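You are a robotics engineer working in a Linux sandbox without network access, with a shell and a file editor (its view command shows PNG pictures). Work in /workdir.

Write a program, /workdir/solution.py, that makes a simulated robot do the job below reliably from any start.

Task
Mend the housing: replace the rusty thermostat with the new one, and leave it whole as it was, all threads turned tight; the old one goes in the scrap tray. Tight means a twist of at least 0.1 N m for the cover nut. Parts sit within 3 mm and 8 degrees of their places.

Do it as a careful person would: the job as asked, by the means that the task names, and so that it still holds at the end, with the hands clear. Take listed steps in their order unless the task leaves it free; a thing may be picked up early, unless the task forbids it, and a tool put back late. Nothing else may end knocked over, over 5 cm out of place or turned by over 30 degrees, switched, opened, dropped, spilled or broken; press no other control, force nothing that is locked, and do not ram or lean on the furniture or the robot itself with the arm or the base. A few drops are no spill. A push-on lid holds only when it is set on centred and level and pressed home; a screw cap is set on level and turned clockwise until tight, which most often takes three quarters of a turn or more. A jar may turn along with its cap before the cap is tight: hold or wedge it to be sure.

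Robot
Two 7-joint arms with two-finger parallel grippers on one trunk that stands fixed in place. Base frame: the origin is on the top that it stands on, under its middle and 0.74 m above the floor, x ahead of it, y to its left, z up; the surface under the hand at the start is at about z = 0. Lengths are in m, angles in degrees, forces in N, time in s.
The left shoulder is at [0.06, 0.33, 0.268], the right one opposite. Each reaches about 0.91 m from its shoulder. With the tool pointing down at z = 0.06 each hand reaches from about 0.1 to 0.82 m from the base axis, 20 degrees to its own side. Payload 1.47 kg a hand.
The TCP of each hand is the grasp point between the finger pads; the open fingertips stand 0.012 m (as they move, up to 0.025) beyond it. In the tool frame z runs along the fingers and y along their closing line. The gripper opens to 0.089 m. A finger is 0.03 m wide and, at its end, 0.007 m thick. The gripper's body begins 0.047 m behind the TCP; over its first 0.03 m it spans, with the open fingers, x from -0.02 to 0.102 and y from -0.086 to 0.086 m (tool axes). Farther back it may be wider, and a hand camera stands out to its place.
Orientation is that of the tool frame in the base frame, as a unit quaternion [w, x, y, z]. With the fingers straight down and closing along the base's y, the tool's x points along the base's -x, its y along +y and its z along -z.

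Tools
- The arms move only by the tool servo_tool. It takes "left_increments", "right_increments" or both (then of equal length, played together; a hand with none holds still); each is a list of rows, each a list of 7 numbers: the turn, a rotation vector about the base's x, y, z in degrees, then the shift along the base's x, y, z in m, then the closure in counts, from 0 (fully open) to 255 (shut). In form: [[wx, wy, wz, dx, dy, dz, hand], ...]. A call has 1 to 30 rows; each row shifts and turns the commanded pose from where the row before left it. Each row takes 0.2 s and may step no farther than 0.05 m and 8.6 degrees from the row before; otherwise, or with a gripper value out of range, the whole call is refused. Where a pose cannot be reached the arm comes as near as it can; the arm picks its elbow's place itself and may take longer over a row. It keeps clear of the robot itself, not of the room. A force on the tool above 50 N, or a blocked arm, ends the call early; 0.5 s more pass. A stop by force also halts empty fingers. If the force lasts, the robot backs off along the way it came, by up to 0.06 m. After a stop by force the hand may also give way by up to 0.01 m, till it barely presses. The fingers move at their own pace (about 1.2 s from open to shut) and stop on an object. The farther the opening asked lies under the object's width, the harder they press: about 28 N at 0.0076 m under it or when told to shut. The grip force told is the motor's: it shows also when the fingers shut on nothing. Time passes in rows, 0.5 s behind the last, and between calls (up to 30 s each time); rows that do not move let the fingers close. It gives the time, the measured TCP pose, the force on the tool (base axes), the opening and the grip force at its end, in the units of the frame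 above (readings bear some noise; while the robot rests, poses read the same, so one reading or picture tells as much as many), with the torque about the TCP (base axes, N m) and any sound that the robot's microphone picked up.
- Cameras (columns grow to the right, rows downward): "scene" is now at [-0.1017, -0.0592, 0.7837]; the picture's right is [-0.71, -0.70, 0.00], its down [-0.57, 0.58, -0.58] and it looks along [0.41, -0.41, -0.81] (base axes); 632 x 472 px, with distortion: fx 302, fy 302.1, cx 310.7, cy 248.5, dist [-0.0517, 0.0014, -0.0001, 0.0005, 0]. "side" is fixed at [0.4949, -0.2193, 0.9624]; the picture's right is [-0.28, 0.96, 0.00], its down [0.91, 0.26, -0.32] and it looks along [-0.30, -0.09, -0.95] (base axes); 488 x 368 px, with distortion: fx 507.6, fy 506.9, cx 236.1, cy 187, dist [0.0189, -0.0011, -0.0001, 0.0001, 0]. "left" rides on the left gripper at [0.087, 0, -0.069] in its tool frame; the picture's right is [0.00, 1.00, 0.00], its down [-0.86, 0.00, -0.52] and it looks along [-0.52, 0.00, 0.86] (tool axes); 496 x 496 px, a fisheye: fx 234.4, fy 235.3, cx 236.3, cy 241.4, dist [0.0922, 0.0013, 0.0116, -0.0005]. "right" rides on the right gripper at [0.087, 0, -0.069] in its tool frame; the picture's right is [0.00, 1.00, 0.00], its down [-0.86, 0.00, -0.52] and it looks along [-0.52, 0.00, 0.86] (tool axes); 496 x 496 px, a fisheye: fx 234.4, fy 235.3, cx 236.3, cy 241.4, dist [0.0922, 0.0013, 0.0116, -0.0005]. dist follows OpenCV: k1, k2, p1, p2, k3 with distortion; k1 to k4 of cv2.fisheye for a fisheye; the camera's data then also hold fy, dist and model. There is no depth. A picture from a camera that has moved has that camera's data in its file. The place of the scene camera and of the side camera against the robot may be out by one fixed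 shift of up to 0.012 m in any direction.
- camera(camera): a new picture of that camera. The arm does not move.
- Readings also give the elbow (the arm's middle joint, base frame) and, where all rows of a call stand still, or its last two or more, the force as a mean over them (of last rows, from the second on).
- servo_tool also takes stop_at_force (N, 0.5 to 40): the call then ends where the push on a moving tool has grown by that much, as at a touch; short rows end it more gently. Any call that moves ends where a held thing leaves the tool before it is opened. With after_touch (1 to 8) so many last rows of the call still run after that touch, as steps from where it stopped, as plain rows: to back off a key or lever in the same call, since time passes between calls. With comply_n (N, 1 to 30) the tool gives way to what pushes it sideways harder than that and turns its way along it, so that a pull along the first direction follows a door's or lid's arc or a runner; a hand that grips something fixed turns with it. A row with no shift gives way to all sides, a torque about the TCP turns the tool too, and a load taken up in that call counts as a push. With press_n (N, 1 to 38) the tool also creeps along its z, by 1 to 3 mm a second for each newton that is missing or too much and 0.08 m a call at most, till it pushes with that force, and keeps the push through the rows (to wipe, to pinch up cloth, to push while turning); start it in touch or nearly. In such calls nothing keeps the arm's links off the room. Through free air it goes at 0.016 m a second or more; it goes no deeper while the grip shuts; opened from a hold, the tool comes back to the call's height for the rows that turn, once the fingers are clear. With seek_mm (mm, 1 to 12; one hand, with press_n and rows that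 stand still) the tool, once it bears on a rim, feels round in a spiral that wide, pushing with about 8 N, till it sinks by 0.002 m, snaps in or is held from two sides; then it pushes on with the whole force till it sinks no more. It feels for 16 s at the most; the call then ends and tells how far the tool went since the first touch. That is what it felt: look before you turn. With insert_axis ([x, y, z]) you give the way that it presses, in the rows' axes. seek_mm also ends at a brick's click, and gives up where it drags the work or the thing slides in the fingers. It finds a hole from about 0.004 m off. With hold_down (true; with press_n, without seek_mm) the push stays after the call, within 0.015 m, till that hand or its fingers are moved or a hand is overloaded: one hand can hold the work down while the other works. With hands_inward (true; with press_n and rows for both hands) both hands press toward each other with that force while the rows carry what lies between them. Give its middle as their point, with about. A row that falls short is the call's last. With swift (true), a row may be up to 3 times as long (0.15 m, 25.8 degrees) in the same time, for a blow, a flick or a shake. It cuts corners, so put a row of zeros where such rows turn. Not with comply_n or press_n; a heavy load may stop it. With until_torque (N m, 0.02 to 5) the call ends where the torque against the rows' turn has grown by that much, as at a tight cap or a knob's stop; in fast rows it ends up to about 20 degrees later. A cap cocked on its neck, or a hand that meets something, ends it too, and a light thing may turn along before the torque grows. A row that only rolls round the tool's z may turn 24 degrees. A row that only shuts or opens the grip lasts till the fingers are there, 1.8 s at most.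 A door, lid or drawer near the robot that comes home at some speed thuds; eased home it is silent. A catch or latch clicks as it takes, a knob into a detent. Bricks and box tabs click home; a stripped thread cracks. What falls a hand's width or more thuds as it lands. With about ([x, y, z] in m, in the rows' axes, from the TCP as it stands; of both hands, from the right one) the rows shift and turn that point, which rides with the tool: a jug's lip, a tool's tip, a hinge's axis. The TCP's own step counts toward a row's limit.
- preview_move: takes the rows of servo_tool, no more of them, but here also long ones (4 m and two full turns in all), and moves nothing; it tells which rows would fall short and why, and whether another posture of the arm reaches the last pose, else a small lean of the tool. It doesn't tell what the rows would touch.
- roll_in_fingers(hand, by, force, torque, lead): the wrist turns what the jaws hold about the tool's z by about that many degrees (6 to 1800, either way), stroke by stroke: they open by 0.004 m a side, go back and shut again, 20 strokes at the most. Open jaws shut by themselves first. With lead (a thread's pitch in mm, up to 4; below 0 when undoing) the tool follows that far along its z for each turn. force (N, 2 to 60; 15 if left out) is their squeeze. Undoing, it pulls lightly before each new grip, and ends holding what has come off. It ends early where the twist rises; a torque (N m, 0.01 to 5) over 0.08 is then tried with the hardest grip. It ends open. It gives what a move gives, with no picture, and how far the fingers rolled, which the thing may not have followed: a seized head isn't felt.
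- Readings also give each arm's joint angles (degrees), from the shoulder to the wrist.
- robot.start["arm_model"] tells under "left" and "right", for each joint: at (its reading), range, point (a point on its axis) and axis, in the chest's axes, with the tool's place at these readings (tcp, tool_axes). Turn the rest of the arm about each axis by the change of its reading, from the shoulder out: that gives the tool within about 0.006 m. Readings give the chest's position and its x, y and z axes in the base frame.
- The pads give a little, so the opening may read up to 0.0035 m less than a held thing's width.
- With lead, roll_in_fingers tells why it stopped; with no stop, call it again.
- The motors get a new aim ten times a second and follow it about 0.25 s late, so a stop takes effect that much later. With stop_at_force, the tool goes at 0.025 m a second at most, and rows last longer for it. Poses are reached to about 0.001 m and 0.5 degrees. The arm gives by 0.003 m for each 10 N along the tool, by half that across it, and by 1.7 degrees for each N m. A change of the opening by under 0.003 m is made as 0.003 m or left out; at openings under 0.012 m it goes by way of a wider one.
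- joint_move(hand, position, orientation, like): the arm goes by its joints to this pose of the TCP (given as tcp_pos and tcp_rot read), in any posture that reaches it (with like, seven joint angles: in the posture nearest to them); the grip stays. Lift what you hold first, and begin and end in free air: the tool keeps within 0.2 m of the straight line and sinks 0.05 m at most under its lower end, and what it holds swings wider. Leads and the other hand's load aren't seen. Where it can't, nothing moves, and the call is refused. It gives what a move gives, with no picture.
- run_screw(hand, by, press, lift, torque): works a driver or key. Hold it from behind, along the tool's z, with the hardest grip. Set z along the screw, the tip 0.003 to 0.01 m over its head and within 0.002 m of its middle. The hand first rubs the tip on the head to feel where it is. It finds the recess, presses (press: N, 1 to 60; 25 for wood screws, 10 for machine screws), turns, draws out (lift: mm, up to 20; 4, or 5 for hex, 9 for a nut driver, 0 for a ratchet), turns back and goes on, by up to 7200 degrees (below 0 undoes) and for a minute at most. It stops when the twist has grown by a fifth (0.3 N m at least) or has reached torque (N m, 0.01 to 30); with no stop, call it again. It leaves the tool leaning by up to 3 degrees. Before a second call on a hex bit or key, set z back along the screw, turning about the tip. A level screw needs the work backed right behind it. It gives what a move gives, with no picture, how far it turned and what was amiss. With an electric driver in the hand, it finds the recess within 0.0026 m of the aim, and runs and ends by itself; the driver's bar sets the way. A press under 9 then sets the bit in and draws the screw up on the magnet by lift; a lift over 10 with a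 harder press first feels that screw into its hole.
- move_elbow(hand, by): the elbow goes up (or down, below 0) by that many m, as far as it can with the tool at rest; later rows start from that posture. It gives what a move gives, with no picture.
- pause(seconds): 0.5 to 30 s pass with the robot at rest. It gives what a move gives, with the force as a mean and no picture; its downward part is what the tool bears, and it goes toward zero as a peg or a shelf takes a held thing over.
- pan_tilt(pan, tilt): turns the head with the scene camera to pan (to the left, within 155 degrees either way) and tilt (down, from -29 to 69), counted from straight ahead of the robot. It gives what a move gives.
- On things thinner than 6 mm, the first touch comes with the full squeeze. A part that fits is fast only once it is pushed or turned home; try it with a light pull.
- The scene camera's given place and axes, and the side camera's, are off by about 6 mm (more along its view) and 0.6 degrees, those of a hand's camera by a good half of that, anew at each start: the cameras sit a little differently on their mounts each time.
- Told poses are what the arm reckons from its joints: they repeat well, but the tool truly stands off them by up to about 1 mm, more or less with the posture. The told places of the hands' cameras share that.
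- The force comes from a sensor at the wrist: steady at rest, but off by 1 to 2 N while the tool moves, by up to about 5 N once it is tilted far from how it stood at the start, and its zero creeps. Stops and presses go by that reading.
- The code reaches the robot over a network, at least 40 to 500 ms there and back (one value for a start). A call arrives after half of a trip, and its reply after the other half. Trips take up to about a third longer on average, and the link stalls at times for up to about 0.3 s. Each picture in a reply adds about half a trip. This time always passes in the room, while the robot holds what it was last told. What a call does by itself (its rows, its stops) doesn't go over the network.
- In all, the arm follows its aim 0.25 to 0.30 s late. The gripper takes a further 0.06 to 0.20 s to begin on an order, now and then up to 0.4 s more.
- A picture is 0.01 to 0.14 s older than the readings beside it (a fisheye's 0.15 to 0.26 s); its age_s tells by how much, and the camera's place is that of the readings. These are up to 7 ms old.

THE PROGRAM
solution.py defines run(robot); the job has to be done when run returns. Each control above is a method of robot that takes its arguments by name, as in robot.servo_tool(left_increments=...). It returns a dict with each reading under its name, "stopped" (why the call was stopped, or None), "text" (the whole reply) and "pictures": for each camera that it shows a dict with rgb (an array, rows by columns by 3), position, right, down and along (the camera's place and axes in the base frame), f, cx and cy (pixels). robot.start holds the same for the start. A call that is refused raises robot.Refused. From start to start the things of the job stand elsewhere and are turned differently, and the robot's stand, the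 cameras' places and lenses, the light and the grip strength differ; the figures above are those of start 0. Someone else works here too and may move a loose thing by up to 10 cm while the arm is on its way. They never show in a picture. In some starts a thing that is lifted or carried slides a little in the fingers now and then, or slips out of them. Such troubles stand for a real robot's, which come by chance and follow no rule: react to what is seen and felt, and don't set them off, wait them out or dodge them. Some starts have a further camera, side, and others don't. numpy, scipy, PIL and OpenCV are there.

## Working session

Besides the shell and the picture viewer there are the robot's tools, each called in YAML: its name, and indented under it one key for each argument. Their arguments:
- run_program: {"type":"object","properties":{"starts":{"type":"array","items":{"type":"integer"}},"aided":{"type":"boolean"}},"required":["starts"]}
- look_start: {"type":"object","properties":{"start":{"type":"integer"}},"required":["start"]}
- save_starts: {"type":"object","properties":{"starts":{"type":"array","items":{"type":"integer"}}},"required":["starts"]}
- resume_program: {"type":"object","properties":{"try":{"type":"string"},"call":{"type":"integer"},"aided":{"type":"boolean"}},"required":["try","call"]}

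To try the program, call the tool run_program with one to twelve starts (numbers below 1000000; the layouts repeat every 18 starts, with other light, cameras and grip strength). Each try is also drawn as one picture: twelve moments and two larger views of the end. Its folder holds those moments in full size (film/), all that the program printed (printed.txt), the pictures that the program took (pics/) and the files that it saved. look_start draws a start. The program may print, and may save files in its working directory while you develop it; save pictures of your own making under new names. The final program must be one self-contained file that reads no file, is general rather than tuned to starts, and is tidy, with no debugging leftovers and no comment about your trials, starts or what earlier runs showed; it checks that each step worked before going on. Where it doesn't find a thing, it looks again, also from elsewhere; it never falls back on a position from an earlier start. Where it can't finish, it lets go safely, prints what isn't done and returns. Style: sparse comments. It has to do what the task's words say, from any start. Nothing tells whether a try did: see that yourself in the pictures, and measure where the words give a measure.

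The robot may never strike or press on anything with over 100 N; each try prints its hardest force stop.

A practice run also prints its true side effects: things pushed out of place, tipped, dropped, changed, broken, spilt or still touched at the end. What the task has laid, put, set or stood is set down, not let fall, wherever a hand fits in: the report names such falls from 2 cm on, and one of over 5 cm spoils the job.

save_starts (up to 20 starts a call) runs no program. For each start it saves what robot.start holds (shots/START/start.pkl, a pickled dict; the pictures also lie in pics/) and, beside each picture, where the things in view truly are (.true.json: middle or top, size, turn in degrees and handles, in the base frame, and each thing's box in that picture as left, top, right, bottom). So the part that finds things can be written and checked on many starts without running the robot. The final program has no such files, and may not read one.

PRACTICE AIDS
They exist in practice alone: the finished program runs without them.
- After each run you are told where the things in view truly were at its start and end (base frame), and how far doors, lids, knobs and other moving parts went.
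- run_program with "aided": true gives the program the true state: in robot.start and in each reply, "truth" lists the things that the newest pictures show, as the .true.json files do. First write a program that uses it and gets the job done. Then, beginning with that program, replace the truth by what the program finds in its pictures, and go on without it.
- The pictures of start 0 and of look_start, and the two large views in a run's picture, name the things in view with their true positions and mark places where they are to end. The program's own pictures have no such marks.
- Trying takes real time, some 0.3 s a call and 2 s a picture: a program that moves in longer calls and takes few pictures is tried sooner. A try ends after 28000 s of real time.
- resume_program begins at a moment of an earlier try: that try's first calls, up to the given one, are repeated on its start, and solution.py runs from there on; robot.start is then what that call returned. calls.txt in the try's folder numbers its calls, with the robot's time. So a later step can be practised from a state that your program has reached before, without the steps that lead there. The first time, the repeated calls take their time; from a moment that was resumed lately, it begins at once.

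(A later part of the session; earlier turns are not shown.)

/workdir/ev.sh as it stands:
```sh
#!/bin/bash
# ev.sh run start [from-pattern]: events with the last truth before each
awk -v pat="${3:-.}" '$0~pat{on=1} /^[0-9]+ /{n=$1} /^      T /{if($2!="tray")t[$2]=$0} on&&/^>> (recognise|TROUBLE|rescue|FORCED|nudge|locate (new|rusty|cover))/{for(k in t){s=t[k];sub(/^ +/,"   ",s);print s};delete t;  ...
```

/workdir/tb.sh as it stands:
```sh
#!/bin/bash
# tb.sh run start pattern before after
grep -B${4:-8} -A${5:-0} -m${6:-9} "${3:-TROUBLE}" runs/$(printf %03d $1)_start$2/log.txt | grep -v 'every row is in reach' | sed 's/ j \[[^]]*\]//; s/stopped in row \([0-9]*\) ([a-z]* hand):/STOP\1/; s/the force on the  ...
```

run_program:
  starts: [134,135,136,137,138,139,140,141,142,143,144,145]
  aided: true

```text
start 134: the program ran to its end; ended at 732 s after 412 calls; force stops 0; side effects: stat old was dropped, not set down; picture: runs/027_start134/film.png
truly, at the start (base frame, m): new thermostat middle [0.174, 0.139, 0.024], turned -71.0 degrees; outlet cover middle [0.26, -0.02, 0.093], turned -90.0 degrees; cover nut middle [0.26, 0.028, 0.099], turned -90.0 degrees; cover nut middle [0.26, -0.068, 0.099], turned -90.0 degrees; rusty thermostat middle [0.26, -0.02, 0.057], turned -90.0 degrees; stat scrap top [0.151, -0.185, 0.004], turned -116.0 degrees; thermostat housing leaflet middle [0.546, -0.128, 0.133], turned -91.0 degrees; scrap tray middle [0.151, -0.185, 0.018], turned -116.0 degrees
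truly, at the end (base frame, m): new thermostat middle [0.174, 0.139, 0.024], turned -71.0 degrees; outlet cover middle [0.41, -0.069, 0.025], turned -86.0 degrees; cover nut middle [0.38, -0.03, 0.007], turned -60.0 degrees; cover nut middle [0.379, -0.09, 0.007], turned 1.0 degrees; rusty thermostat middle [0.112, -0.217, 0.029], turned -76.0 degrees; stat scrap top [0.146, -0.191, 0.004], turned -115.0 degrees; blue banded camshaft middle [0.319, 0.52, 0.033], turned -90.0 degrees; red banded camshaft middle [0.383, 0.52, 0.033], turned -90.0 degrees; bearing bridge middle [0.257, 0.563, 0.009], turned 0.0 degrees; bearing bridge middle [0.207, 0.563, 0.009], turned 0.0 degrees; flange nut middle [0.257, 0.447, 0.007], turned -90.0 degrees; flange nut middle [0.207, 0.447, 0.007], turned -90.0 degrees; flange nut middle [0.257, 0.401, 0.007], turned -90.0 degrees
Trying to take the cover off: forced drop
Trying to put the rusty thermostat in the scrap tray: forced drop
Trying to put the rusty thermostat in the scrap tray: the right hand finds no way
Trying to set the rusty thermostat down: no hand can get at the rusty thermostat
Trying to set the rusty thermostat down: no hand can get at the rusty thermostat
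Trying to set the rusty thermostat down: no hand can get at the rusty thermostat
Trying to set the rusty thermostat down: no hand can get at the rusty thermostat
Trying to set the rusty thermostat down: no hand can get at the rusty thermostat
Trying to set the rusty thermostat down: no hand can get at the rusty thermostat
Trying to set the rusty thermostat down: no hand can get at the rusty thermostat
Trying to set the rusty thermostat down: no hand can get at the rusty thermostat
Trying to set the rusty thermostat down: no hand can get at the rusty thermostat
Trying to set the rusty thermostat down: no hand can get at the rusty thermostat
Trying to set the rusty thermostat down: no hand can get at the rusty thermostat
Trying to set the rusty thermostat down: no hand can get at the rusty thermostat
Stopped: could not set the rusty thermostat down
Not done: put the rusty thermostat in the scrap tray; seat the new thermostat; put the cover back on; put a nut back on and turn it tight; put a nut back on and turn it tight

start 135: the program ran to its end; ended at 1767 s after 1084 calls; force stops 0; side effects: none; picture: runs/027_start135/film.png
truly, at the start (base frame, m): new thermostat middle [0.14, 0.054, 0.025], turned 125.0 degrees; outlet cover middle [0.21, -0.07, 0.093], turned -90.0 degrees; cover nut middle [0.21, -0.022, 0.099], turned -90.0 degrees; cover nut middle [0.21, -0.118, 0.099], turned -90.0 degrees; stat scrap top [0.071, -0.155, 0.004], turned -92.0 degrees; thermostat housing leaflet middle [0.44, 0.036, 0.133], turned -83.0 degrees
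truly, at the end (base frame, m): new thermostat middle [0.211, -0.07, 0.057], turned 91.0 degrees; outlet cover middle [0.211, -0.07, 0.093], turned -90.0 degrees; cover nut middle [0.26, 0.18, 0.007], turned 60.0 degrees; cover nut middle [0.287, -0.098, 0.007], turned -63.0 degrees; rusty thermostat middle [0.066, -0.157, 0.028], turned -28.0 degrees; stat scrap top [0.067, -0.155, 0.004], turned -88.0 degrees; blue banded camshaft middle [0.269, 0.47, 0.033], turned -90.0 degrees; red banded camshaft middle [0.333, 0.47, 0.033], turned -90.0 degrees; bearing bridge middle [0.207, 0.513, 0.009], turned 0.0 degrees; bearing bridge middle [0.157, 0.513, 0.009], turned 0.0 degrees; flange nut middle [0.207, 0.397, 0.007], turned -90.0 degrees; flange nut middle [0.157, 0.397, 0.007], turned -90.0 degrees; flange nut middle [0.207, 0.351, 0.007], turned -90.0 degrees
Trying to take the cover off: the cover was sliding out of the fingers
Trying to put the rusty thermostat in the scrap tray: forced drop
Trying to put the rusty thermostat in the scrap tray: the rusty thermostat did not come up
Trying to seat the new thermostat: forced drop
Trying to seat the new thermostat: the right hand finds no way
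Trying to put a nut back on and turn it tight: forced drop
Trying to put a nut back on and turn it tight: no hand can get at the nut
Trying to put a nut back on and turn it tight: no hand can get at the nut
Trying to put a nut back on and turn it tight: no hand can get at the nut
Trying to put a nut back on and turn it tight: no hand can get at the nut
Trying to put a nut back on and turn it tight: no hand can get at the nut
Trying to put a nut back on and turn it tight: no hand can get at the nut
Trying to put a nut back on and turn it tight: no hand can get at the nut
Trying to put a nut back on and turn it tight: no hand can get at the nut
Trying to put a nut back on and turn it tight: no hand can get at the nut
Trying to put a nut back on and turn it tight: no hand can get at the nut
Trying to put a nut back on and turn it tight: no hand can get at the nut
Stopped: could not put a nut back on and turn it tight
Not done: put a nut back on and turn it tight; put a nut back on and turn it tight

start 136: the program ran to its end; ended at 1801 s after 1307 calls; force stops 0; side effects: none; picture: runs/027_start136/film.png
truly, at the start (base frame, m): new thermostat middle [0.085, 0.103, 0.024], turned 95.0 degrees; outlet cover middle [0.26, -0.02, 0.093], turned -90.0 degrees; cover nut middle [0.26, 0.028, 0.099], turned -90.0 degrees; cover nut middle [0.26, -0.068, 0.099], turned -90.0 degrees; rusty thermostat middle [0.26, -0.02, 0.057], turned -90.0 degrees; stat scrap top [0.154, -0.164, 0.004], turned -60.0 degrees; thermostat housing leaflet middle [0.448, -0.045, 0.133], turned -101.0 degrees; scrap tray middle [0.154, -0.164, 0.018], turned -60.0 degrees
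truly, at the end (base frame, m): new thermostat middle [0.26, -0.02, 0.057], turned -79.0 degrees; outlet cover middle [0.26, -0.021, 0.093], turned -90.0 degrees; cover nut middle [0.111, -0.059, 0.007], turned -60.0 degrees; cover nut middle [0.128, -0.024, 0.007], turned 2.0 degrees; rusty thermostat middle [0.144, -0.17, 0.028], turned -120.0 degrees; stat scrap top [0.142, -0.171, 0.004], turned -60.0 degrees; scrap tray middle [0.142, -0.171, 0.018], turned -60.0 degrees
Trying to take the cover off: forced drop
Trying to take the cover off: the cover did not come up
Trying to put the rusty thermostat in the scrap tray: forced drop
Trying to seat the new thermostat: forced drop
Trying to seat the new thermostat: the new thermostat did not go into its place
Trying to set the new thermostat down: the new thermostat did not go into its place
Trying to set the new thermostat down: something lies where the table was bare
Trying to set the new thermostat down: the new thermostat did not go into its place
Trying to put the cover back on: the cover did not come up
Trying to put the cover back on: the cover did not come up
Trying to put the cover back on: forced drop
Trying to put a nut back on and turn it tight: stopped in row 7 (left hand): the held thing left the tool; the commanded pose is now the measured one
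Trying to put a nut back on and turn it tight: the left hand finds no way
Trying to find the nut: the left hand finds no way
Trying to find the nut: the left hand finds no way
Trying to find the nut: the left hand finds no way
Stopped: could not find the nut
Stopped: the left hand finds no way
Not done: find the nut; put a nut back on and turn it tight; put a nut back on and turn it tight

start 137: the program ran to its end; ended at 1530 s after 840 calls; force stops 0; side effects: none; picture: runs/027_start137/film.png
truly, at the start (base frame, m): new thermostat middle [0.106, -0.067, 0.024], turned -155.0 degrees; outlet cover middle [0.26, -0.02, 0.093], turned -90.0 degrees; cover nut middle [0.26, 0.028, 0.099], turned -90.0 degrees; cover nut middle [0.26, -0.068, 0.099], turned -90.0 degrees; rusty thermostat middle [0.26, -0.02, 0.057], turned -90.0 degrees; stat scrap top [0.227, -0.217, 0.004], turned -91.0 degrees; thermostat housing leaflet middle [0.491, 0.009, 0.133], turned -101.0 degrees; scrap tray middle [0.227, -0.217, 0.018], turned -91.0 degrees
truly, at the end (base frame, m): new thermostat middle [0.261, -0.02, 0.057], turned -90.0 degrees; outlet cover middle [0.26, -0.02, 0.093], turned -90.0 degrees; cover nut middle [0.26, 0.028, 0.099], turned -99.0 degrees; cover nut middle [0.26, -0.068, 0.099], turned 83.0 degrees; rusty thermostat middle [0.226, -0.218, 0.028], turned -153.0 degrees; stat scrap top [0.227, -0.217, 0.004], turned -91.0 degrees; blue banded camshaft middle [0.319, 0.52, 0.033], turned -90.0 degrees; red banded camshaft middle [0.383, 0.52, 0.033], turned -90.0 degrees; bearing bridge middle [0.257, 0.563, 0.009], turned 0.0 degrees; bearing bridge middle [0.207, 0.563, 0.009], turned 0.0 degrees; flange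 nut middle [0.257, 0.447, 0.007], turned -90.0 degrees; flange nut middle [0.207, 0.447, 0.007], turned -90.0 degrees; flange nut middle [0.257, 0.401, 0.007], turned -90.0 degrees; flange nut middle [0.207, 0.401, 0.007], turned -90.0 degrees
Trying to put the rusty thermostat in the scrap tray: forced drop
Trying to put the cover back on: the cover did not come up
Trying to put the cover back on: forced drop
Trying to put the cover back on: the cover is not where it was
The thermostat is replaced and the housing is closed tight.

start 138: the program ran to its end; ended at 1756 s after 1049 calls; force stops 0; side effects: none; picture: runs/027_start138/film.png
truly, at the start (base frame, m): new thermostat middle [0.181, 0.153, 0.025], turned 17.0 degrees; outlet cover middle [0.26, -0.02, 0.093], turned -90.0 degrees; cover nut middle [0.26, 0.028, 0.099], turned -90.0 degrees; cover nut middle [0.26, -0.068, 0.099], turned -90.0 degrees; rusty thermostat middle [0.26, -0.02, 0.057], turned -90.0 degrees; stat scrap top [0.238, -0.226, 0.004], turned -105.0 degrees; thermostat housing leaflet middle [0.52, -0.08, 0.133], turned -72.0 degrees; scrap tray middle [0.238, -0.226, 0.018], turned -105.0 degrees
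truly, at the end (base frame, m): new thermostat middle [0.26, -0.02, 0.057], turned 91.0 degrees; outlet cover middle [0.261, -0.02, 0.093], turned -90.0 degrees; cover nut middle [0.26, 0.028, 0.099], turned 80.0 degrees; cover nut middle [0.26, -0.068, 0.099], turned 22.0 degrees; rusty thermostat middle [0.238, -0.225, 0.028], turned -75.0 degrees; stat scrap top [0.238, -0.226, 0.004], turned -105.0 degrees; blue banded camshaft middle [0.319, 0.52, 0.033], turned -90.0 degrees; red banded camshaft middle [0.383, 0.52, 0.033], turned -90.0 degrees; bearing bridge middle [0.257, 0.563, 0.009], turned 0.0 degrees; bearing bridge middle [0.207, 0.563, 0.009], turned 0.0 degrees; flange nut middle [0.257, 0.447, 0.007], turned -90.0 degrees; flange nut middle [0.207, 0.447, 0.007], turned -90.0 degrees; flange nut middle [0.257, 0.401, 0.007], turned -90.0 degrees; flange nut middle [0.207, 0.401, 0.007], turned -90.0 degrees
Trying to take the cover off: the cover was sliding out of the fingers
Trying to take the cover off: forced drop
Trying to put the cover back on: forced drop
Trying to put the cover back on: the cover did not come up
Trying to put a nut back on and turn it tight: the hand has no room at the nut
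Trying to put a nut back on and turn it tight: forced drop
Trying to put a nut back on and turn it tight: the nut did not go into its place
The thermostat is replaced and the housing is closed tight.

start 139: the program ran to its end; ended at 4219 s after 13744 calls; force stops 0; side effects: none; picture: runs/027_start139/film.png
truly, at the start (base frame, m): new thermostat middle [0.287, 0.098, 0.025], turned -26.0 degrees; outlet cover middle [0.26, -0.12, 0.093], turned -90.0 degrees; cover nut middle [0.26, -0.072, 0.099], turned -90.0 degrees; cover nut middle [0.26, -0.168, 0.099], turned -90.0 degrees; stat scrap top [0.27, -0.344, 0.004], turned -95.0 degrees; thermostat housing leaflet middle [0.558, -0.155, 0.133], turned -84.0 degrees; scrap tray middle [0.27, -0.344, 0.018], turned -95.0 degrees
truly, at the end (base frame, m): new thermostat middle [0.26, -0.12, 0.057], turned 90.0 degrees; outlet cover middle [0.26, -0.12, 0.093], turned -90.0 degrees; cover nut middle [0.26, -0.072, 0.099], turned -39.0 degrees; cover nut middle [0.26, -0.168, 0.099], turned 23.0 degrees; rusty thermostat middle [0.27, -0.345, 0.028], turned 175.0 degrees; stat scrap top [0.27, -0.344, 0.004], turned -95.0 degrees; blue banded camshaft middle [0.319, 0.42, 0.033], turned -90.0 degrees; red banded camshaft middle [0.383, 0.42, 0.033], turned -90.0 degrees; bearing bridge middle [0.257, 0.463, 0.009], turned 0.0 degrees; bearing bridge middle [0.207, 0.463, 0.009], turned 0.0 degrees; scrap tray middle [0.27, -0.344, 0.018], turned -95.0 degrees; flange nut middle [0.257, 0.347, 0.007], turned -90.0 degrees
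Trying to take the cover off: forced drop
Trying to put the rusty thermostat in the scrap tray: forced drop
Trying to seat the new thermostat: forced drop
Trying to put the cover back on: forced drop
Trying to put a nut back on and turn it tight: the right hand finds no way
Trying to put a nut back on and turn it tight: no hand can take the nut there
The thermostat is replaced and the housing is closed tight.

start 140: the program ran to its end; ended at 1065 s after 801 calls; force stops 0; side effects: none; picture: runs/027_start140/film.png
truly, at the start (base frame, m): new thermostat middle [0.076, -0.174, 0.024], turned -43.0 degrees; outlet cover middle [0.21, -0.17, 0.093], turned -90.0 degrees; cover nut middle [0.21, -0.122, 0.099], turned -90.0 degrees; cover nut middle [0.21, -0.218, 0.099], turned -90.0 degrees; rusty thermostat middle [0.21, -0.17, 0.057], turned -90.0 degrees; stat scrap top [0.207, -0.366, 0.004], turned -122.0 degrees; thermostat housing leaflet middle [0.521, -0.216, 0.133], turned -87.0 degrees; scrap tray middle [0.207, -0.366, 0.018], turned -122.0 degrees
truly, at the end (base frame, m): new thermostat middle [0.076, -0.174, 0.024], turned -43.0 degrees; outlet cover middle [0.21, -0.17, 0.093], turned -90.0 degrees; cover nut middle [0.21, -0.122, 0.099], turned -90.0 degrees; cover nut middle [0.21, -0.218, 0.099], turned -90.0 degrees; stat scrap top [0.207, -0.366, 0.004], turned -122.0 degrees; blue banded camshaft middle [0.269, 0.37, 0.033], turned -90.0 degrees; red banded camshaft middle [0.333, 0.37, 0.033], turned -90.0 degrees; bearing bridge middle [0.207, 0.413, 0.009], turned 0.0 degrees; bearing bridge middle [0.157, 0.413, 0.009], turned 0.0 degrees; scrap tray middle [0.207, -0.366, 0.018], turned -122.0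 degrees
Trying to take a nut off: the left hand finds no way
Trying to take a nut off: the left hand finds no way
Trying to take a nut off: the left hand finds no way
Trying to take a nut off: the left hand finds no way
Trying to take a nut off: the left hand finds no way
Trying to take a nut off: the left hand finds no way
Trying to take a nut off: the left hand finds no way
Trying to take a nut off: the left hand finds no way
Trying to take a nut off: the left hand finds no way
Trying to take a nut off: the left hand finds no way
Trying to take a nut off: the left hand finds no way
Trying to take a nut off: the left hand finds no way
Stopped: could not take a nut off
Not done: take a nut off; take a nut off; take the cover off; put the rusty thermostat in the scrap tray; seat the new thermostat; put the cover back on; put a nut back on and turn it tight; put a nut back on and turn it tight

start 141: the program ran to its end; ended at 1692 s after 897 calls; force stops 0; side effects: none; picture: runs/027_start141/film.png
truly, at the start (base frame, m): new thermostat middle [0.093, -0.097, 0.024], turned -141.0 degrees; outlet cover middle [0.21, -0.07, 0.093], turned -90.0 degrees; cover nut middle [0.21, -0.022, 0.099], turned -90.0 degrees; cover nut middle [0.21, -0.118, 0.099], turned -90.0 degrees; stat scrap top [0.236, -0.244, 0.004], turned -92.0 degrees; thermostat housing leaflet middle [0.487, -0.063, 0.133], turned -75.0 degrees
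truly, at the end (base frame, m): new thermostat middle [0.21, -0.07, 0.057], turned -90.0 degrees; outlet cover middle [0.21, -0.071, 0.093], turned -90.0 degrees; cover nut middle [0.21, -0.118, 0.099], turned 144.0 degrees; cover nut middle [0.21, -0.022, 0.099], turned -157.0 degrees; rusty thermostat middle [0.235, -0.246, 0.028], turned -152.0 degrees; stat scrap top [0.236, -0.244, 0.004], turned -92.0 degrees; blue banded camshaft middle [0.269, 0.47, 0.033], turned -90.0 degrees; red banded camshaft middle [0.333, 0.47, 0.033], turned -90.0 degrees; flange nut middle [0.207, 0.397, 0.007], turned -90.0 degrees; flange nut middle [0.157, 0.397, 0.007], turned -90.0 degrees; flange nut middle [0.207, 0.351, 0.007], turned -90.0 degrees
Trying to take a nut off: forced drop
Trying to take the cover off: the cover did not come up
Trying to set the cover down: forced drop
Trying to put the cover back on: the cover is not where it was
Trying to put the cover back on: forced drop
Trying to put a nut back on and turn it tight: forced drop
Trying to put a nut back on and turn it tight: the nut is not where it was
The thermostat is replaced and the housing is closed tight.

start 142: the program ran to its end; ended at 1476 s after 851 calls; force stops 0; side effects: none; picture: runs/027_start142/film.png
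truly, at the start (base frame, m): new thermostat middle [0.273, 0.091, 0.025], turned -96.0 degrees; outlet cover middle [0.26, -0.02, 0.093], turned -90.0 degrees; cover nut middle [0.26, 0.028, 0.099], turned -90.0 degrees; cover nut middle [0.26, -0.068, 0.099], turned -90.0 degrees; stat scrap top [0.134, -0.134, 0.004], turned -98.0 degrees; thermostat housing leaflet middle [0.47, 0.008, 0.133], turned -107.0 degrees; scrap tray middle [0.134, -0.134, 0.018], turned -98.0 degrees; flange nut middle [0.257, 0.401, 0.007], turned -90.0 degrees; flange nut middle [0.207, 0.401, 0.007], turned -90.0 degrees
truly, at the end (base frame, m): new thermostat middle [0.261, -0.02, 0.057], turned 89.0 degrees; outlet cover middle [0.261, -0.02, 0.093], turned -90.0 degrees; cover nut middle [0.14, 0.09, 0.007], turned -60.0 degrees; cover nut middle [0.043, -0.044, 0.008], turned -64.0 degrees; rusty thermostat middle [0.135, -0.133, 0.028], turned -37.0 degrees; stat scrap top [0.134, -0.134, 0.004], turned -98.0 degrees; blue banded camshaft middle [0.319, 0.52, 0.033], turned -90.0 degrees; red banded camshaft middle [0.383, 0.52, 0.033], turned -90.0 degrees; bearing bridge middle [0.257, 0.563, 0.009], turned 0.0 degrees; bearing bridge middle [0.207, 0.563, 0.009], turned 0.0 degrees; flange nut middle [0.257, 0.447, 0.007], turned -90.0 degrees; flange nut middle [0.207, 0.447, 0.007], turned -90.0 degrees; flange nut middle [0.257, 0.401, 0.007], turned -90.0 degrees; flange nut middle [0.207, 0.401, 0.007], turned -90.0 degrees
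Trying to take the cover off: forced drop
Trying to put a nut back on and turn it tight: forced drop
Trying to put a nut back on and turn it tight: no hand can get at the nut
Trying to put a nut back on and turn it tight: no hand can get at the nut
Trying to put a nut back on and turn it tight: no hand can get at the nut
Trying to put a nut back on and turn it tight: no hand can get at the nut
Trying to put a nut back on and turn it tight: no hand can get at the nut
Trying to put a nut back on and turn it tight: no hand can get at the nut
Trying to put a nut back on and turn it tight: no hand can get at the nut
Trying to put a nut back on and turn it tight: no hand can get at the nut
Trying to put a nut back on and turn it tight: no hand can get at the nut
Trying to put a nut back on and turn it tight: no hand can get at the nut
Trying to put a nut back on and turn it tight: no hand can get at the nut
Stopped: could not put a nut back on and turn it tight
Not done: put a nut back on and turn it tight; put a nut back on and turn it tight

start 143: the program ran to its end; ended at 3318 s after 1945 calls; force stops 0; side effects: twin nut2 tipped; twin nut2 was pushed out of place; twin nut0 was pushed out of place; picture: runs/027_start143/film.png
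truly, at the start (base frame, m): new thermostat middle [0.346, 0.059, 0.024], turned -95.0 degrees; outlet cover middle [0.26, -0.02, 0.093], turned -90.0 degrees; cover nut middle [0.26, 0.028, 0.099], turned -90.0 degrees; cover nut middle [0.26, -0.068, 0.099], turned -90.0 degrees; rusty thermostat middle [0.26, -0.02, 0.057], turned -90.0 degrees; stat scrap top [0.149, -0.172, 0.004], turned -60.0 degrees; thermostat housing leaflet middle [0.529, -0.111, 0.133], turned -82.0 degrees; scrap tray middle [0.149, -0.172, 0.018], turned -60.0 degrees
truly, at the end (base frame, m): new thermostat middle [0.26, -0.02, 0.057], turned 91.0 degrees; outlet cover middle [0.26, -0.02, 0.093], turned -90.0 degrees; cover nut middle [0.38, -0.061, 0.007], turned -30.0 degrees; cover nut middle [0.447, 0.186, 0.007], turned -56.0 degrees; rusty thermostat middle [0.149, -0.168, 0.028], turned -120.0 degrees; stat scrap top [0.149, -0.168, 0.004], turned -60.0 degrees; blue banded camshaft middle [0.319, 0.52, 0.033], turned -90.0 degrees; red banded camshaft middle [0.383, 0.52, 0.033], turned -90.0 degrees; bearing bridge middle [0.257, 0.563, 0.009], turned 0.0 degrees; bearing bridge middle [0.207, 0.563, 0.009], turned 0.0 degrees; flange nut middle [0.257, 0.401, 0.007], turned -90.0 degrees; flange nut middle [0.207, 0.401, 0.007], turned -90.0 degrees
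Trying to take a nut off: forced drop
Trying to put the rusty thermostat in the scrap tray: forced drop
Trying to seat the new thermostat: the new thermostat did not come up
Trying to seat the new thermostat: forced drop
Trying to put the cover back on: forced drop
Trying to put the cover back on: the fingers met something at the cover
Trying to put the cover back on: stopped in row 7 (right hand): the held thing left the tool; the commanded pose is now the measured one
Trying to put the cover back on: stopped in row 4 (right hand): the held thing left the tool; the commanded pose is now the measured one
Trying to put a nut back on and turn it tight: stopped in row 26 (left hand): the held thing left the tool; the commanded pose is now the measured one
Trying to put a nut back on and turn it tight: the nut does not come tight
Trying to put a nut back on and turn it tight: the nut does not come tight
Trying to set the nut down: the nut has slipped out
Trying to put a nut back on and turn it tight: stopped in row 19 (left hand): the held thing left the tool; the commanded pose is now the measured one
Trying to put a nut back on and turn it tight: the nut did not go into its place
Trying to put a nut back on and turn it tight: the fingers met something at the nut
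Trying to put a nut back on and turn it tight: the nut did not go into its place
Trying to put a nut back on and turn it tight: the nut did not go into its place
Trying to put a nut back on and turn it tight: the nut did not go into its place
Trying to set the nut down: the nut did not go into its place
Trying to set the nut down: the nut did not go into its place
Trying to set the nut down: the nut did not go into its place
Trying to set the nut down: the nut did not go into its place
Trying to set the nut down: the nut did not go into its place
Trying to set the nut down: the nut did not go into its place
Trying to set the nut down: the nut did not go into its place
Stopped: could not set the nut down
Not done: put a nut back on and turn it tight; put a nut back on and turn it tight

start 144: the program ran to its end; ended at 1933 s after 1161 calls; force stops 0; side effects: none; picture: runs/027_start144/film.png
truly, at the start (base frame, m): new thermostat middle [0.278, -0.062, 0.024], turned 173.0 degrees; outlet cover middle [0.26, -0.32, 0.093], turned -90.0 degrees; cover nut middle [0.26, -0.272, 0.099], turned -90.0 degrees; cover nut middle [0.26, -0.368, 0.099], turned -90.0 degrees; rusty thermostat middle [0.26, -0.32, 0.057], turned -90.0 degrees; stat scrap top [0.187, -0.544, 0.004], turned -98.0 degrees; thermostat housing leaflet middle [0.512, -0.252, 0.133], turned -76.0 degrees; flange nut middle [0.257, 0.101, 0.007], turned -90.0 degrees; flange nut middle [0.207, 0.101, 0.007], turned -90.0 degrees; flange nut middle [0.257, 0.147, 0.007], turned -90.0 degrees; red banded camshaft middle [0.383, 0.22, 0.033], turned -90.0 degrees; blue banded camshaft middle [0.319, 0.22, 0.033], turned -90.0 degrees; flange nut middle [0.207,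 0.147, 0.007], turned -90.0 degrees; scrap tray middle [0.187, -0.544, 0.018], turned -98.0 degrees; bearing bridge middle [0.257, 0.263, 0.009], turned 0.0 degrees
truly, at the end (base frame, m): new thermostat middle [0.26, -0.32, 0.057], turned 90.0 degrees; outlet cover middle [0.26, -0.32, 0.093], turned -90.0 degrees; cover nut middle [0.26, -0.272, 0.099], turned 80.0 degrees; cover nut middle [0.26, -0.368, 0.099], turned -36.0 degrees; rusty thermostat middle [0.188, -0.552, 0.028], turned 20.0 degrees; stat scrap top [0.188, -0.552, 0.004], turned -100.0 degrees; scrap tray middle [0.188, -0.552, 0.018], turned -100.0 degrees
Trying to take the cover off: forced drop
Trying to put the rusty thermostat in the scrap tray: forced drop
Trying to put the rusty thermostat in the scrap tray: the fingers did not get hold of the rusty thermostat
Trying to seat the new thermostat: forced drop
Trying to put the cover back on: the cover is not where it was
Trying to put the cover back on: forced drop
Trying to put a nut back on and turn it tight: forced drop
The thermostat is replaced and the housing is closed tight.

start 145: the program ran to its end; ended at 1364 s after 776 calls; force stops 0; side effects: none; picture: runs/027_start145/film.png
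truly, at the start (base frame, m): new thermostat middle [0.329, 0.091, 0.025], turned 167.0 degrees; outlet cover middle [0.26, -0.02, 0.093], turned -90.0 degrees; cover nut middle [0.26, 0.028, 0.099], turned -90.0 degrees; cover nut middle [0.26, -0.068, 0.099], turned -90.0 degrees; rusty thermostat middle [0.26, -0.02, 0.057], turned -90.0 degrees; stat scrap top [0.209, -0.229, 0.004], turned -92.0 degrees; scrap tray middle [0.209, -0.229, 0.018], turned -92.0 degrees; thermostat housing leaflet middle [0.497, 0.053, 0.133], turned -84.0 degrees
truly, at the end (base frame, m): new thermostat middle [0.26, -0.02, 0.057], turned 85.0 degrees; outlet cover middle [0.26, -0.019, 0.093], turned -90.0 degrees; cover nut middle [0.26, 0.028, 0.099], turned 81.0 degrees; cover nut middle [0.26, -0.068, 0.099], turned 21.0 degrees; rusty thermostat middle [0.207, -0.229, 0.028], turned -62.0 degrees; stat scrap top [0.207, -0.229, 0.004], turned -91.0 degrees; blue banded camshaft middle [0.319, 0.52, 0.033], turned -90.0 degrees; red banded camshaft middle [0.383, 0.52, 0.033], turned -90.0 degrees; bearing bridge middle [0.257, 0.563, 0.009], turned 0.0 degrees; bearing bridge middle [0.207, 0.563, 0.009], turned 0.0 degrees; flange nut middle [0.257, 0.447, 0.007], turned -90.0 degrees; flange nut middle [0.207, 0.447, 0.007], turned -90.0 degrees; flange nut middle [0.257, 0.401, 0.007], turned -90.0 degrees; flange nut middle [0.207, 0.401, 0.007], turned -90.0 degrees
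Trying to take a nut off: forced drop
Trying to take the cover off: forced drop
Trying to seat the new thermostat: forced drop
Trying to put a nut back on and turn it tight: the hand has no room at the nut
The thermostat is replaced and the housing is closed tight.
```

```bash
cd /workdir; W=260 ./tb.sh 27 140 "TROUBLE" 26 0 1 | cut -c1-250; grep -B30 -m1 TROUBLE runs/027_start140/log.txt | grep -v "would fall" | cut -c1-200 | tail -14
```

```text
34 preview left left hand would fall short: row 2, 3, 4, 5 (row 2: the arm would meet the other arm; short by 0.0 m and 28.0 degrees; another posture of the arm reaches the last pose)
36 servo l n24 g0  t 80.7 [0.2095, -0.1713, 0.1604] yaw 106.6 tilt 0.2 F [0.1, -0.1, 0.3] Tz 0.01 w 0.0888 0.1 
37 pause l   t 81.9 [0.2097, -0.1712, 0.1606] yaw 106.6 tilt 0.2 F [-0.1, -0.1, 0.1] Tz 0.0 w 0.0888 0.0 
38 camera left
40 servo l n16 g0  t 86.4 [0.2099, -0.1713, 0.1597] yaw -143.4 tilt 0.3 F [0.1, 0.0, 0.2] Tz 0.01 w 0.0888 0.0 
41 pause l   t 87.6 [0.21, -0.1712, 0.1597] yaw -143.5 tilt 0.3 F [0.0, -0.4, 0.3] Tz 0.01 w 0.0888 0.1 
42 camera left
>> STEP take a nut off
43 preview left left hand would fall short: row 4, 5, 6, 7, 8, 9, 10, 11, 12 (row 4: the arm would meet the other arm; short by 0.007 m and 37.0 degrees; another posture of the arm reach
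44 preview left left hand would fall short: row 4, 5, 6, 7, 8, 9, 10, 11, 12, 13, 14 (row 4: the arm would meet the other arm; short by 0.004 m and 19.0 degrees; another posture of the a
46 move_ l  {'by': 0.2} t 90.5 [0.21, -0.1712, 0.1597] yaw -143.5 tilt 0.3 F [-0.1, -0.3, 0.5] Tz 0.01 w 0.0888 0.0 left hand out of reach, approached as far as the arm can: row 1
47 servo l n1 g186  t 92.2 [0.21, -0.1712, 0.1596] yaw -143.5 tilt 0.3 F [0.2, -0.2, 0.3] Tz 0.0 w 0.0239 0.2 
48 preview left left hand would fall short: row 5, 6, 7 (row 5: the arm would meet the other arm; short by 0.003 m and 14.0 degrees; no clear posture reaches the last pose from here; it 
49 preview left left hand would fall short: row 6, 7 (row 6: the arm would meet the other arm; short by 0.009 m and 41.0 degrees; no clear posture reaches the last pose from here; it doe
50 preview left left hand would fall short: row 10, 11, 12 (row 10: the arm would meet the other arm; short by 0.036 m and 3.0 degrees; no clear posture reaches the last pose from here; 
51 preview left left hand would fall short: row 10, 11, 12 (row 10: the arm would meet the other arm; short by 0.029 m and 2.0 degrees; no clear posture reaches the last pose from here; 
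52 servo l n9 g186 {sf3} t 96.0 [0.2372, -0.1415, 0.17] yaw -143.5 tilt 0.3 F [0.1, -0.2, 0.4] Tz 0.01 w 0.0239 0.0 
53 servo l n12 g186 {sf3} t 99.2 [0.2653, -0.113, 0.2102] yaw -143.4 tilt 0.3 F [-0.3, -0.3, 0.0] Tz 0.0 w 0.0239 0.2 
54 move_ l  {'by': 0.2} t 100.2 [0.265, -0.1132, 0.2099] yaw -143.5 tilt 0.3 F [-0.4, -0.2, 0.2] Tz 0.01 w 0.0239 0.1 left hand out of reach, approached as far as the arm can: row 1
55 preview left left hand would fall short: row 6, 7 (row 6: the arm would meet the other arm; short by 0.025 m and 44.0 degrees; no clear posture reaches the last pose from here; it doe
56 preview left left hand would fall short: row 6, 7 (row 6: the arm would meet the other arm; short by 0.014 m and 26.0 degrees; no clear posture reaches the last pose from here; it doe
57 preview left left hand would fall short: row 10, 11, 12 (row 10: the arm would meet the other arm; short by 0.036 m and 3.0 degrees; no clear posture reaches the last pose from here; 
58 preview left left hand would fall short: row 10, 11, 12 (row 10: the arm would meet the other arm; short by 0.01 m and 1.0 degrees; no clear posture reaches the last pose from here; i
>> TROUBLE the left hand finds no way
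37 pause l  {'seconds': 0.5} t 81.9 [0.2097, -0.1712, 0.1606] yaw 106.6 tilt 0.2 F [-0.1, -0.1, 0.1] Tz 0.0 w 0.0888 0.0 j [58, 14, 17, 111, -5, 55, 3] 
38 camera left
39 preview left every row is in reach
40 servo l n16 g0  t 86.4 [0.2099, -0.1713, 0.1597] yaw -143.4 tilt 0.3 F [0.1, 0.0, 0.2] Tz 0.01 w 0.0888 0.0 j [70, 14, 3, 110, -1, 56, 111] 
41 pause l  {'seconds': 0.5} t 87.6 [0.21, -0.1712, 0.1597] yaw -143.5 tilt 0.3 F [0.0, -0.4, 0.3] Tz 0.01 w 0.0888 0.1 j [70, 14, 3, 110, -1, 56, 111] 
42 camera left
>> STEP take a nut off
45 preview left every row is in reach
46 move_ l  {'by': 0.2} t 90.5 [0.21, -0.1712, 0.1597] yaw -143.5 tilt 0.3 F [-0.1, -0.3, 0.5] Tz 0.01 w 0.0888 0.0 j [70, 14, 3, 110, -1, 56, 111] left hand out of reach, approached as far as the arm
47 servo l n1 g186  t 92.2 [0.21, -0.1712, 0.1596] yaw -143.5 tilt 0.3 F [0.2, -0.2, 0.3] Tz 0.0 w 0.0239 0.2 j [70, 14, 3, 110, -1, 56, 111] 
52 servo l n9 g186 {'stop_at_force': 3} t 96.0 [0.2372, -0.1415, 0.17] yaw -143.5 tilt 0.3 F [0.1, -0.2, 0.4] Tz 0.01 w 0.0239 0.0 j [67, 10, 2, 114, 0, 56, 106] 
53 servo l n12 g186 {'stop_at_force': 3} t 99.2 [0.2653, -0.113, 0.2102] yaw -143.4 tilt 0.3 F [-0.3, -0.3, 0.0] Tz 0.0 w 0.0239 0.2 j [65, 5, 1, 114, 0, 61, 102] 
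54 move_ l  {'by': 0.2} t 100.2 [0.265, -0.1132, 0.2099] yaw -143.5 tilt 0.3 F [-0.4, -0.2, 0.2] Tz 0.01 w 0.0239 0.1 j [65, 5, 1, 114, 0, 61, 102] left hand out of reach, approached as far as the arm
>> TROUBLE the left hand finds no way
```

```bash
cd /workdir; ./ev.sh 27 139 "put a nut back" | head -24; grep preview runs/027_start139/log.txt | sed 's/^[0-9]* //; s/: row [0-9, ]*(row [0-9]*:/ /; s/; short.*//' | sort | uniq -c | sort -rn | head -5; W=230 ./tb.sh 27 139 "TROUBLE the right" 14 0 1
```

```text
   T nut (0.26, -0.168, 0.099) 23.0 0
   T new (0.26, -0.12, 0.057) 90.0 0
   T old (0.27, -0.345, 0.028) 175.0 0
   T cover (0.26, -0.12, 0.093) -90.0 0
789 rescue nut 0.0 2130 -16 0 0 0.014 5 5
   T nut (0.41, -0.391, 0.007) 0.0 0
833 recognise nut [ 410.06 -390.52 4.28] 0.89 0.899
854 recognise nut [ 409.95 -390.81 6.14] 1.834 0.841
861 rescue nut 1.834 2380 -16 0 0 0.014 4 5
   T nut (0.41, -0.391, 0.007) -62.0 0
904 recognise nut [ 410.04 -390.15 4.64] 1.058 0.88
921 recognise nut [ 410.18 -390.38 6.26] 1.74 0.828
   T nut (0.445, -0.463, 0.107) -62.0 0
947 TROUBLE the right hand finds no way
   T nut (0.44, -0.451, 0.007) -60.0 0
13404 rescue nut 0.0 2738 -7 0 0 0.014 5 5
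   T nut (0.112, -0.147, 0.007) 1.0 0
13443 recognise nut [ 112.44 -147.15 5.14] 1.163 0.874
13456 recognise nut [ 112.01 -147.16 6.62] 1.417 0.837
13458 rescue nut 1.417 1889 -16 0 0 0.014 4 5
   T nut (0.11, -0.151, 0.007) -30.0 0
13496 recognise nut [ 109.98 -150.49 4.76] 2.796 0.844
13509 recognise nut [ 109.59 -150.64 6.72] 2.272 0.837
13511 rescue nut 2.272 1823 -16 0 0 0.014 3 5
   5840 preview right right hand would fall short  joint 1, 6 at its end (1 is at the shoulder)
   5456 preview right right hand would fall short  joint 1 at its end (1 is at the shoulder)
    611 preview right right hand would fall short  joint 6, 7 at its end (1 is at the shoulder)
    285 preview right right hand would fall short  joint 1, 6, 7 at its end (1 is at the shoulder)
    241 preview right every row is in reach
938 preview right right hand would fall short: row 6, 7 (row 6: joint 6, 7 at its end (1 is at the shoulder); short by 0.034 m and 16.0 degrees; another posture of the arm reaches the last
939 preview right right hand would fall short: row 8, 9, 10, 11 (row 8: joint 1, 6, 7 at its end (1 is at the shoulder); short by 0.011 m and 8.0 degrees; another posture of the arm reache
940 preview right right hand would fall short: row 9, 10, 11, 12 (row 9: joint 6, 7 at its end (1 is at the shoulder); short by 0.023 m and 15.0 degrees; another posture of the arm reaches
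941 servo r n9 g255 {sf3} t 1383.0 [0.4274, -0.4267, 0.0879] yaw 148.3 tilt 0.1 F [0.7, -0.2, -1.0] Tz -0.03 w 0.0129 27.4 
      T nut (0.427, -0.426, 0.066) -62.0 0
942 servo r n12 g255 {sf3} t 1386.0 [0.445, -0.4626, 0.1282] yaw 148.3 tilt 0.1 F [0.4, -0.4, -0.8] Tz -0.03 w 0.0129 28.0 
      T nut (0.444, -0.462, 0.107) -62.0 0
943 move_ r  {'by': 0.2} t 1387.3 [0.4453, -0.4627, 0.1284] yaw 148.3 tilt 0.2 F [0.6, 0.0, -0.7] Tz -0.02 w 0.0129 27.4 right hand out of reach, approached as far as the arm can: row 1
      T nut (0.445, -0.462, 0.107) -62.0 0
944 preview right right hand would fall short: row 6, 7 (row 6: joint 6, 7 at its end (1 is at the shoulder); short by 0.01 m and 4.0 degrees; another posture of the arm reaches the last p
      T nut (0.445, -0.463, 0.107) -62.0 0
945 preview right right hand would fall short: row 7, 8 (row 7: joint 6, 7 at its end (1 is at the shoulder); short by 0.057 m and 21.0 degrees; another posture of the arm reaches the last
946 preview right right hand would fall short: row 8, 9, 10, 11 (row 8: joint 6, 7 at its end (1 is at the shoulder); short by 0.015 m and 8.0 degrees; another posture of the arm reaches t
947 preview right right hand would fall short: row 9, 10, 11, 12 (row 9: joint 6, 7 at its end (1 is at the shoulder); short by 0.032 m and 17.0 degrees; another posture of the arm reaches
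>> TROUBLE the right hand finds no way
```

```bash
cd /workdir && grep -E "^[0-9]+ (servo|move_) r" runs/027_start139/log.txt | awk '{n=$1; match($0,/\[[-0-9., ]*\] yaw [^ ]* tilt [^ ]*/); p=substr($0,RSTART,RLENGTH); match($0,/ j \[[^]]*\]/); j=substr($0,RSTART,RLENGTH); split(j,a,/[\[,]/); if ((a[2]-l)^2>900) {print n,$2,p,j; l=a[2]}}' | head -40; grep -m2 "^938 " runs/027_start139/log.txt; grep -m1 "move_ r" runs/027_start139/log.txt | cut -c150-600; echo; grep -E "^[0-9]+ (servo|move_) l" runs/027_start136/log.txt | tail -12 | head -3 | cut -c1-200;  grep -E "^[0-9]+ (servo|move_) l" runs/027_start136/log.txt | tail -1 | cut -c1-200; grep preview runs/027_start136/log.txt | tail -4 | cut -c1-200; echo; ./tb.sh 27 134 "TROUBLE the right" 9 0 1; grep -B9 -m1 "TROUBLE the right" runs/027_start134/log.txt | grep -o " j \[[^]]*\]"
```

```text
20 servo [0.2974, -0.0976, 0.3402] yaw -32.5 tilt 0.2  j [43, -28, 1, 125, 0, 83, -104]
34 servo [0.2593, -0.1205, 0.16] yaw 116.5 tilt 0.0  j [0, -44, 44, 156, 33, 63, 82]
48 servo [0.26, -0.168, 0.1206] yaw -61.5 tilt 0.2  j [61, -38, -25, 166, -20, 50, -64]
50 servo [0.2602, -0.1682, 0.1204] yaw 117.7 tilt 0.1  j [27, -36, 14, 167, 11, 49, 93]
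53 servo [0.2598, -0.168, 0.1211] yaw -61.6 tilt 0.1  j [61, -38, -25, 166, -20, 51, -64]
55 servo [0.2601, -0.1677, 0.1216] yaw 118.2 tilt 0.1  j [27, -36, 13, 166, 10, 49, 93]
58 servo [0.2601, -0.1681, 0.1222] yaw -61.8 tilt 0.1  j [60, -38, -24, 166, -19, 51, -65]
60 servo [0.2606, -0.1685, 0.1225] yaw 118.0 tilt 0.1  j [26, -36, 14, 166, 11, 49, 92]
63 servo [0.2597, -0.1678, 0.1228] yaw -61.3 tilt 0.1  j [61, -38, -24, 166, -19, 51, -65]
65 servo [0.261, -0.1679, 0.1229] yaw 117.9 tilt 0.3  j [26, -36, 14, 166, 11, 50, 92]
68 servo [0.26, -0.1679, 0.123] yaw -62.0 tilt 0.1  j [61, -38, -24, 166, -19, 51, -64]
70 servo [0.2602, -0.1681, 0.1234] yaw 117.9 tilt 0.3  j [26, -37, 14, 167, 11, 50, 93]
73 servo [0.2598, -0.1677, 0.1237] yaw -61.5 tilt 0.1  j [60, -38, -23, 166, -18, 51, -66]
75 servo [0.2608, -0.1678, 0.1243] yaw 118.0 tilt 0.0  j [24, -37, 16, 166, 13, 50, 91]
78 servo [0.2598, -0.1676, 0.1246] yaw -61.5 tilt 0.3  j [59, -38, -23, 166, -18, 51, -66]
80 servo [0.2604, -0.1675, 0.1248] yaw 117.7 tilt 0.1  j [23, -37, 17, 166, 13, 50, 91]
83 servo [0.2597, -0.1681, 0.1249] yaw -61.8 tilt 0.3  j [59, -38, -22, 166, -17, 51, -66]
85 servo [0.2605, -0.1681, 0.1254] yaw 118.2 tilt 0.1  j [24, -37, 17, 166, 13, 50, 91]
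88 servo [0.2599, -0.1678, 0.1259] yaw -61.4 tilt 0.3  j [59, -38, -23, 166, -18, 51, -66]
90 servo [0.2601, -0.1678, 0.1254] yaw 117.9 tilt 0.1  j [23, -37, 17, 166, 14, 50, 91]
93 servo [0.26, -0.1681, 0.1263] yaw -61.8 tilt 0.1  j [59, -38, -22, 166, -17, 51, -66]
95 servo [0.2601, -0.168, 0.1263] yaw 117.9 tilt 0.2  j [24, -37, 16, 166, 13, 51, 91]
98 servo [0.26, -0.168, 0.127] yaw -61.6 tilt 0.3  j [58, -38, -22, 166, -17, 51, -66]
100 servo [0.2604, -0.1675, 0.1273] yaw 117.9 tilt 0.1  j [24, -37, 17, 166, 13, 51, 91]
103 servo [0.26, -0.1682, 0.1276] yaw -61.7 tilt 0.1  j [59, -38, -22, 166, -17, 52, -66]
107 servo [0.2604, -0.1677, 0.1274] yaw 117.9 tilt 0.1  j [23, -37, 17, 166, 14, 51, 91]
110 servo [0.2602, -0.168, 0.1279] yaw -61.8 tilt 0.3  j [59, -39, -22, 166, -17, 52, -66]
234 servo [0.4101, -0.4205, 0.1476] yaw -180.0 tilt 0.3  j [22, -18, -36, 146, -13, 50, -4]
271 servo [0.2597, -0.1198, 0.1404] yaw -83.8 tilt 0.2  j [61, -30, -15, 159, -10, 51, -42]
307 servo [0.2785, -0.1628, 0.1999] yaw 117.3 tilt 0.1  j [26, -39, 10, 155, 7, 64, 94]
315 servo [0.2782, -0.1621, 0.1999] yaw -42.5 tilt 0.0  j [72, -45, -30, 154, -22, 68, -79]
328 servo [0.4462, -0.3444, 0.1481] yaw 77.8 tilt 0.2  j [30, -11, -32, 141, -8, 48, 106]
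347 servo [0.4405, 0.1103, 0.2445] yaw -129.3 tilt 60.4  j [79, 3, -28, 124, 132, 11, -126]
529 servo [0.4015, -0.4205, 0.1305] yaw 113.1 tilt 0.3  j [113, -25, -114, 119, 151, -54, -98]
591 servo [0.2599, -0.1206, 0.1401] yaw -83.7 tilt 0.0  j [154, -58, -75, 138, 122, -76, -164]
664 servo [0.2607, -0.1679, 0.1773] yaw 120.1 tilt 0.7  j [116, -23, -63, 136, 156, -58, -52]
793 servo [0.3742, -0.092, 0.0766] yaw -149.8 tilt 4.9  j [168, -38, -113, 119, 131, -50, -127]
807 servo [0.4084, -0.3909, 0.0777] yaw -150.3 tilt 5.0  j [106, -48, -96, 130, 121, -56, -164]
924 move_ [0.4096, -0.3896, 0.0951] yaw 20.3 tilt 0.2  j [146, -19, -150, 119, 166, -45, -16]
941 servo [0.4274, -0.4267, 0.0879] yaw 148.3 tilt 0.1  j [115, -40, -111, 117, 133, -57, -119]
938 preview right right hand would fall short: row 6, 7 (row 6: joint 6, 7 at its end (1 is at the shoulder); short by 0.034 m and 16.0 degrees; another posture of the arm reaches the last
] right hand out of reach, approached as far as the arm can: row 1

1000 move_ l  {'by': 0.2} t 1724.2 [0.0244, -0.1502, 0.1026] yaw 50.6 tilt 0.2 F [-0.6, -0.2, -0.1] Tz 0.03 w 0.0888 0.1 j [116, 13, -22, 124, 7, 44, -40] left hand out of reach, approached as far as 
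1004 servo l n11 g0 {'stop_at_force': 10} t 1728.5 [0.0241, -0.1503, 0.1428] yaw 50.6 tilt 0.1 F [-0.2, -0.5, -0.5] Tz 0.02 w 0.0888 0.0 j [116, 9, -22, 122, 4, 50, -38] left hand out of reach, approa
1005 servo l n1 g0  t 1729.4 [0.0241, -0.1502, 0.1425] yaw 50.6 tilt 0.2 F [-0.2, -0.3, -0.5] Tz 0.02 w 0.0888 0.1 j [116, 9, -22, 122, 4, 50, -38] 
1305 move_ l  {'by': 0.2} t 1800.8 [0.0241, -0.1502, 0.1426] yaw 50.6 tilt 0.2 F [-0.3, -0.3, -0.5] Tz 0.02 w 0.0888 0.1 j [116, 9, -22, 122, 4, 50, -38] left hand out of reach, approached as far as t
1303 preview left left hand would fall short: row 1, 2, 3, 4, 5, 6, 7, 8, 9, 10, 11, 12, 13 (row 1: the arm would meet the other arm; short by 0.094 m and 0.0 degrees; another posture of t
1304 preview left left hand would fall short: row 1, 2, 3, 4, 5, 6, 7, 8, 9, 10, 11, 12, 13, 14, 15, 16 (row 1: the arm would meet the other arm; short by 0.094 m and 0.0 degrees; another 
1306 preview left left hand would fall short: row 1, 2, 3, 4, 5, 6, 7, 8, 9, 10, 11, 12, 13 (row 1: the arm would meet the other arm; short by 0.119 m and 0.0 degrees; another posture of t
1307 preview left left hand would fall short: row 1, 2, 3, 4, 5, 6, 7, 8, 9, 10, 11, 12, 13, 14, 15, 16 (row 1: the arm would meet the other arm; short by 0.119 m and 0.0 degrees; another 

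369 pause r   t 607.4 [0.1202, -0.2002, 0.0528] yaw 15.1 tilt 56.6 F [0.3, 0.2, 0.8] Tz -0.06 w 0.0304 28.1 
370 servo r n17 g255 {sf12} t 611.4 [0.1205, -0.1995, 0.1027] yaw 15.5 tilt 56.5 F [-0.1, 0.0, -0.3] Tz -0.03 w 0.0304 27.9 
      T old (0.112, -0.217, 0.079) -76.0 122
371 pause r   t 612.5 [0.1205, -0.1997, 0.1026] yaw 15.5 tilt 56.5 F [-0.1, -0.1, -0.8] Tz -0.02 w 0.0304 27.4 
      T old (0.112, -0.218, 0.079) -76.0 122
372 camera right
>> hold rusty thermostat 0.469 0.397 [-0.52  0.   -0.13] [-1.7   1.35 -0.03]
373 move_ r  {'by': 0.2} t 614.3 [0.1202, -0.1998, 0.1027] yaw 15.5 tilt 56.7 F [-0.1, 0.1, -0.4] Tz -0.03 w 0.0304 27.6 right hand out of reach, approached as far as the arm 
      T old (0.112, -0.217, 0.079) -76.0 122
>> TROUBLE the right hand finds no way
 j [25, -8, 91, 165, -25, 66, -61]
 j [58, -27, 63, 166, -11, 73, -79]
 j [58, -26, 63, 166, -11, 73, -79]
 j [100, -14, 16, 165, -26, 79, -64]
```

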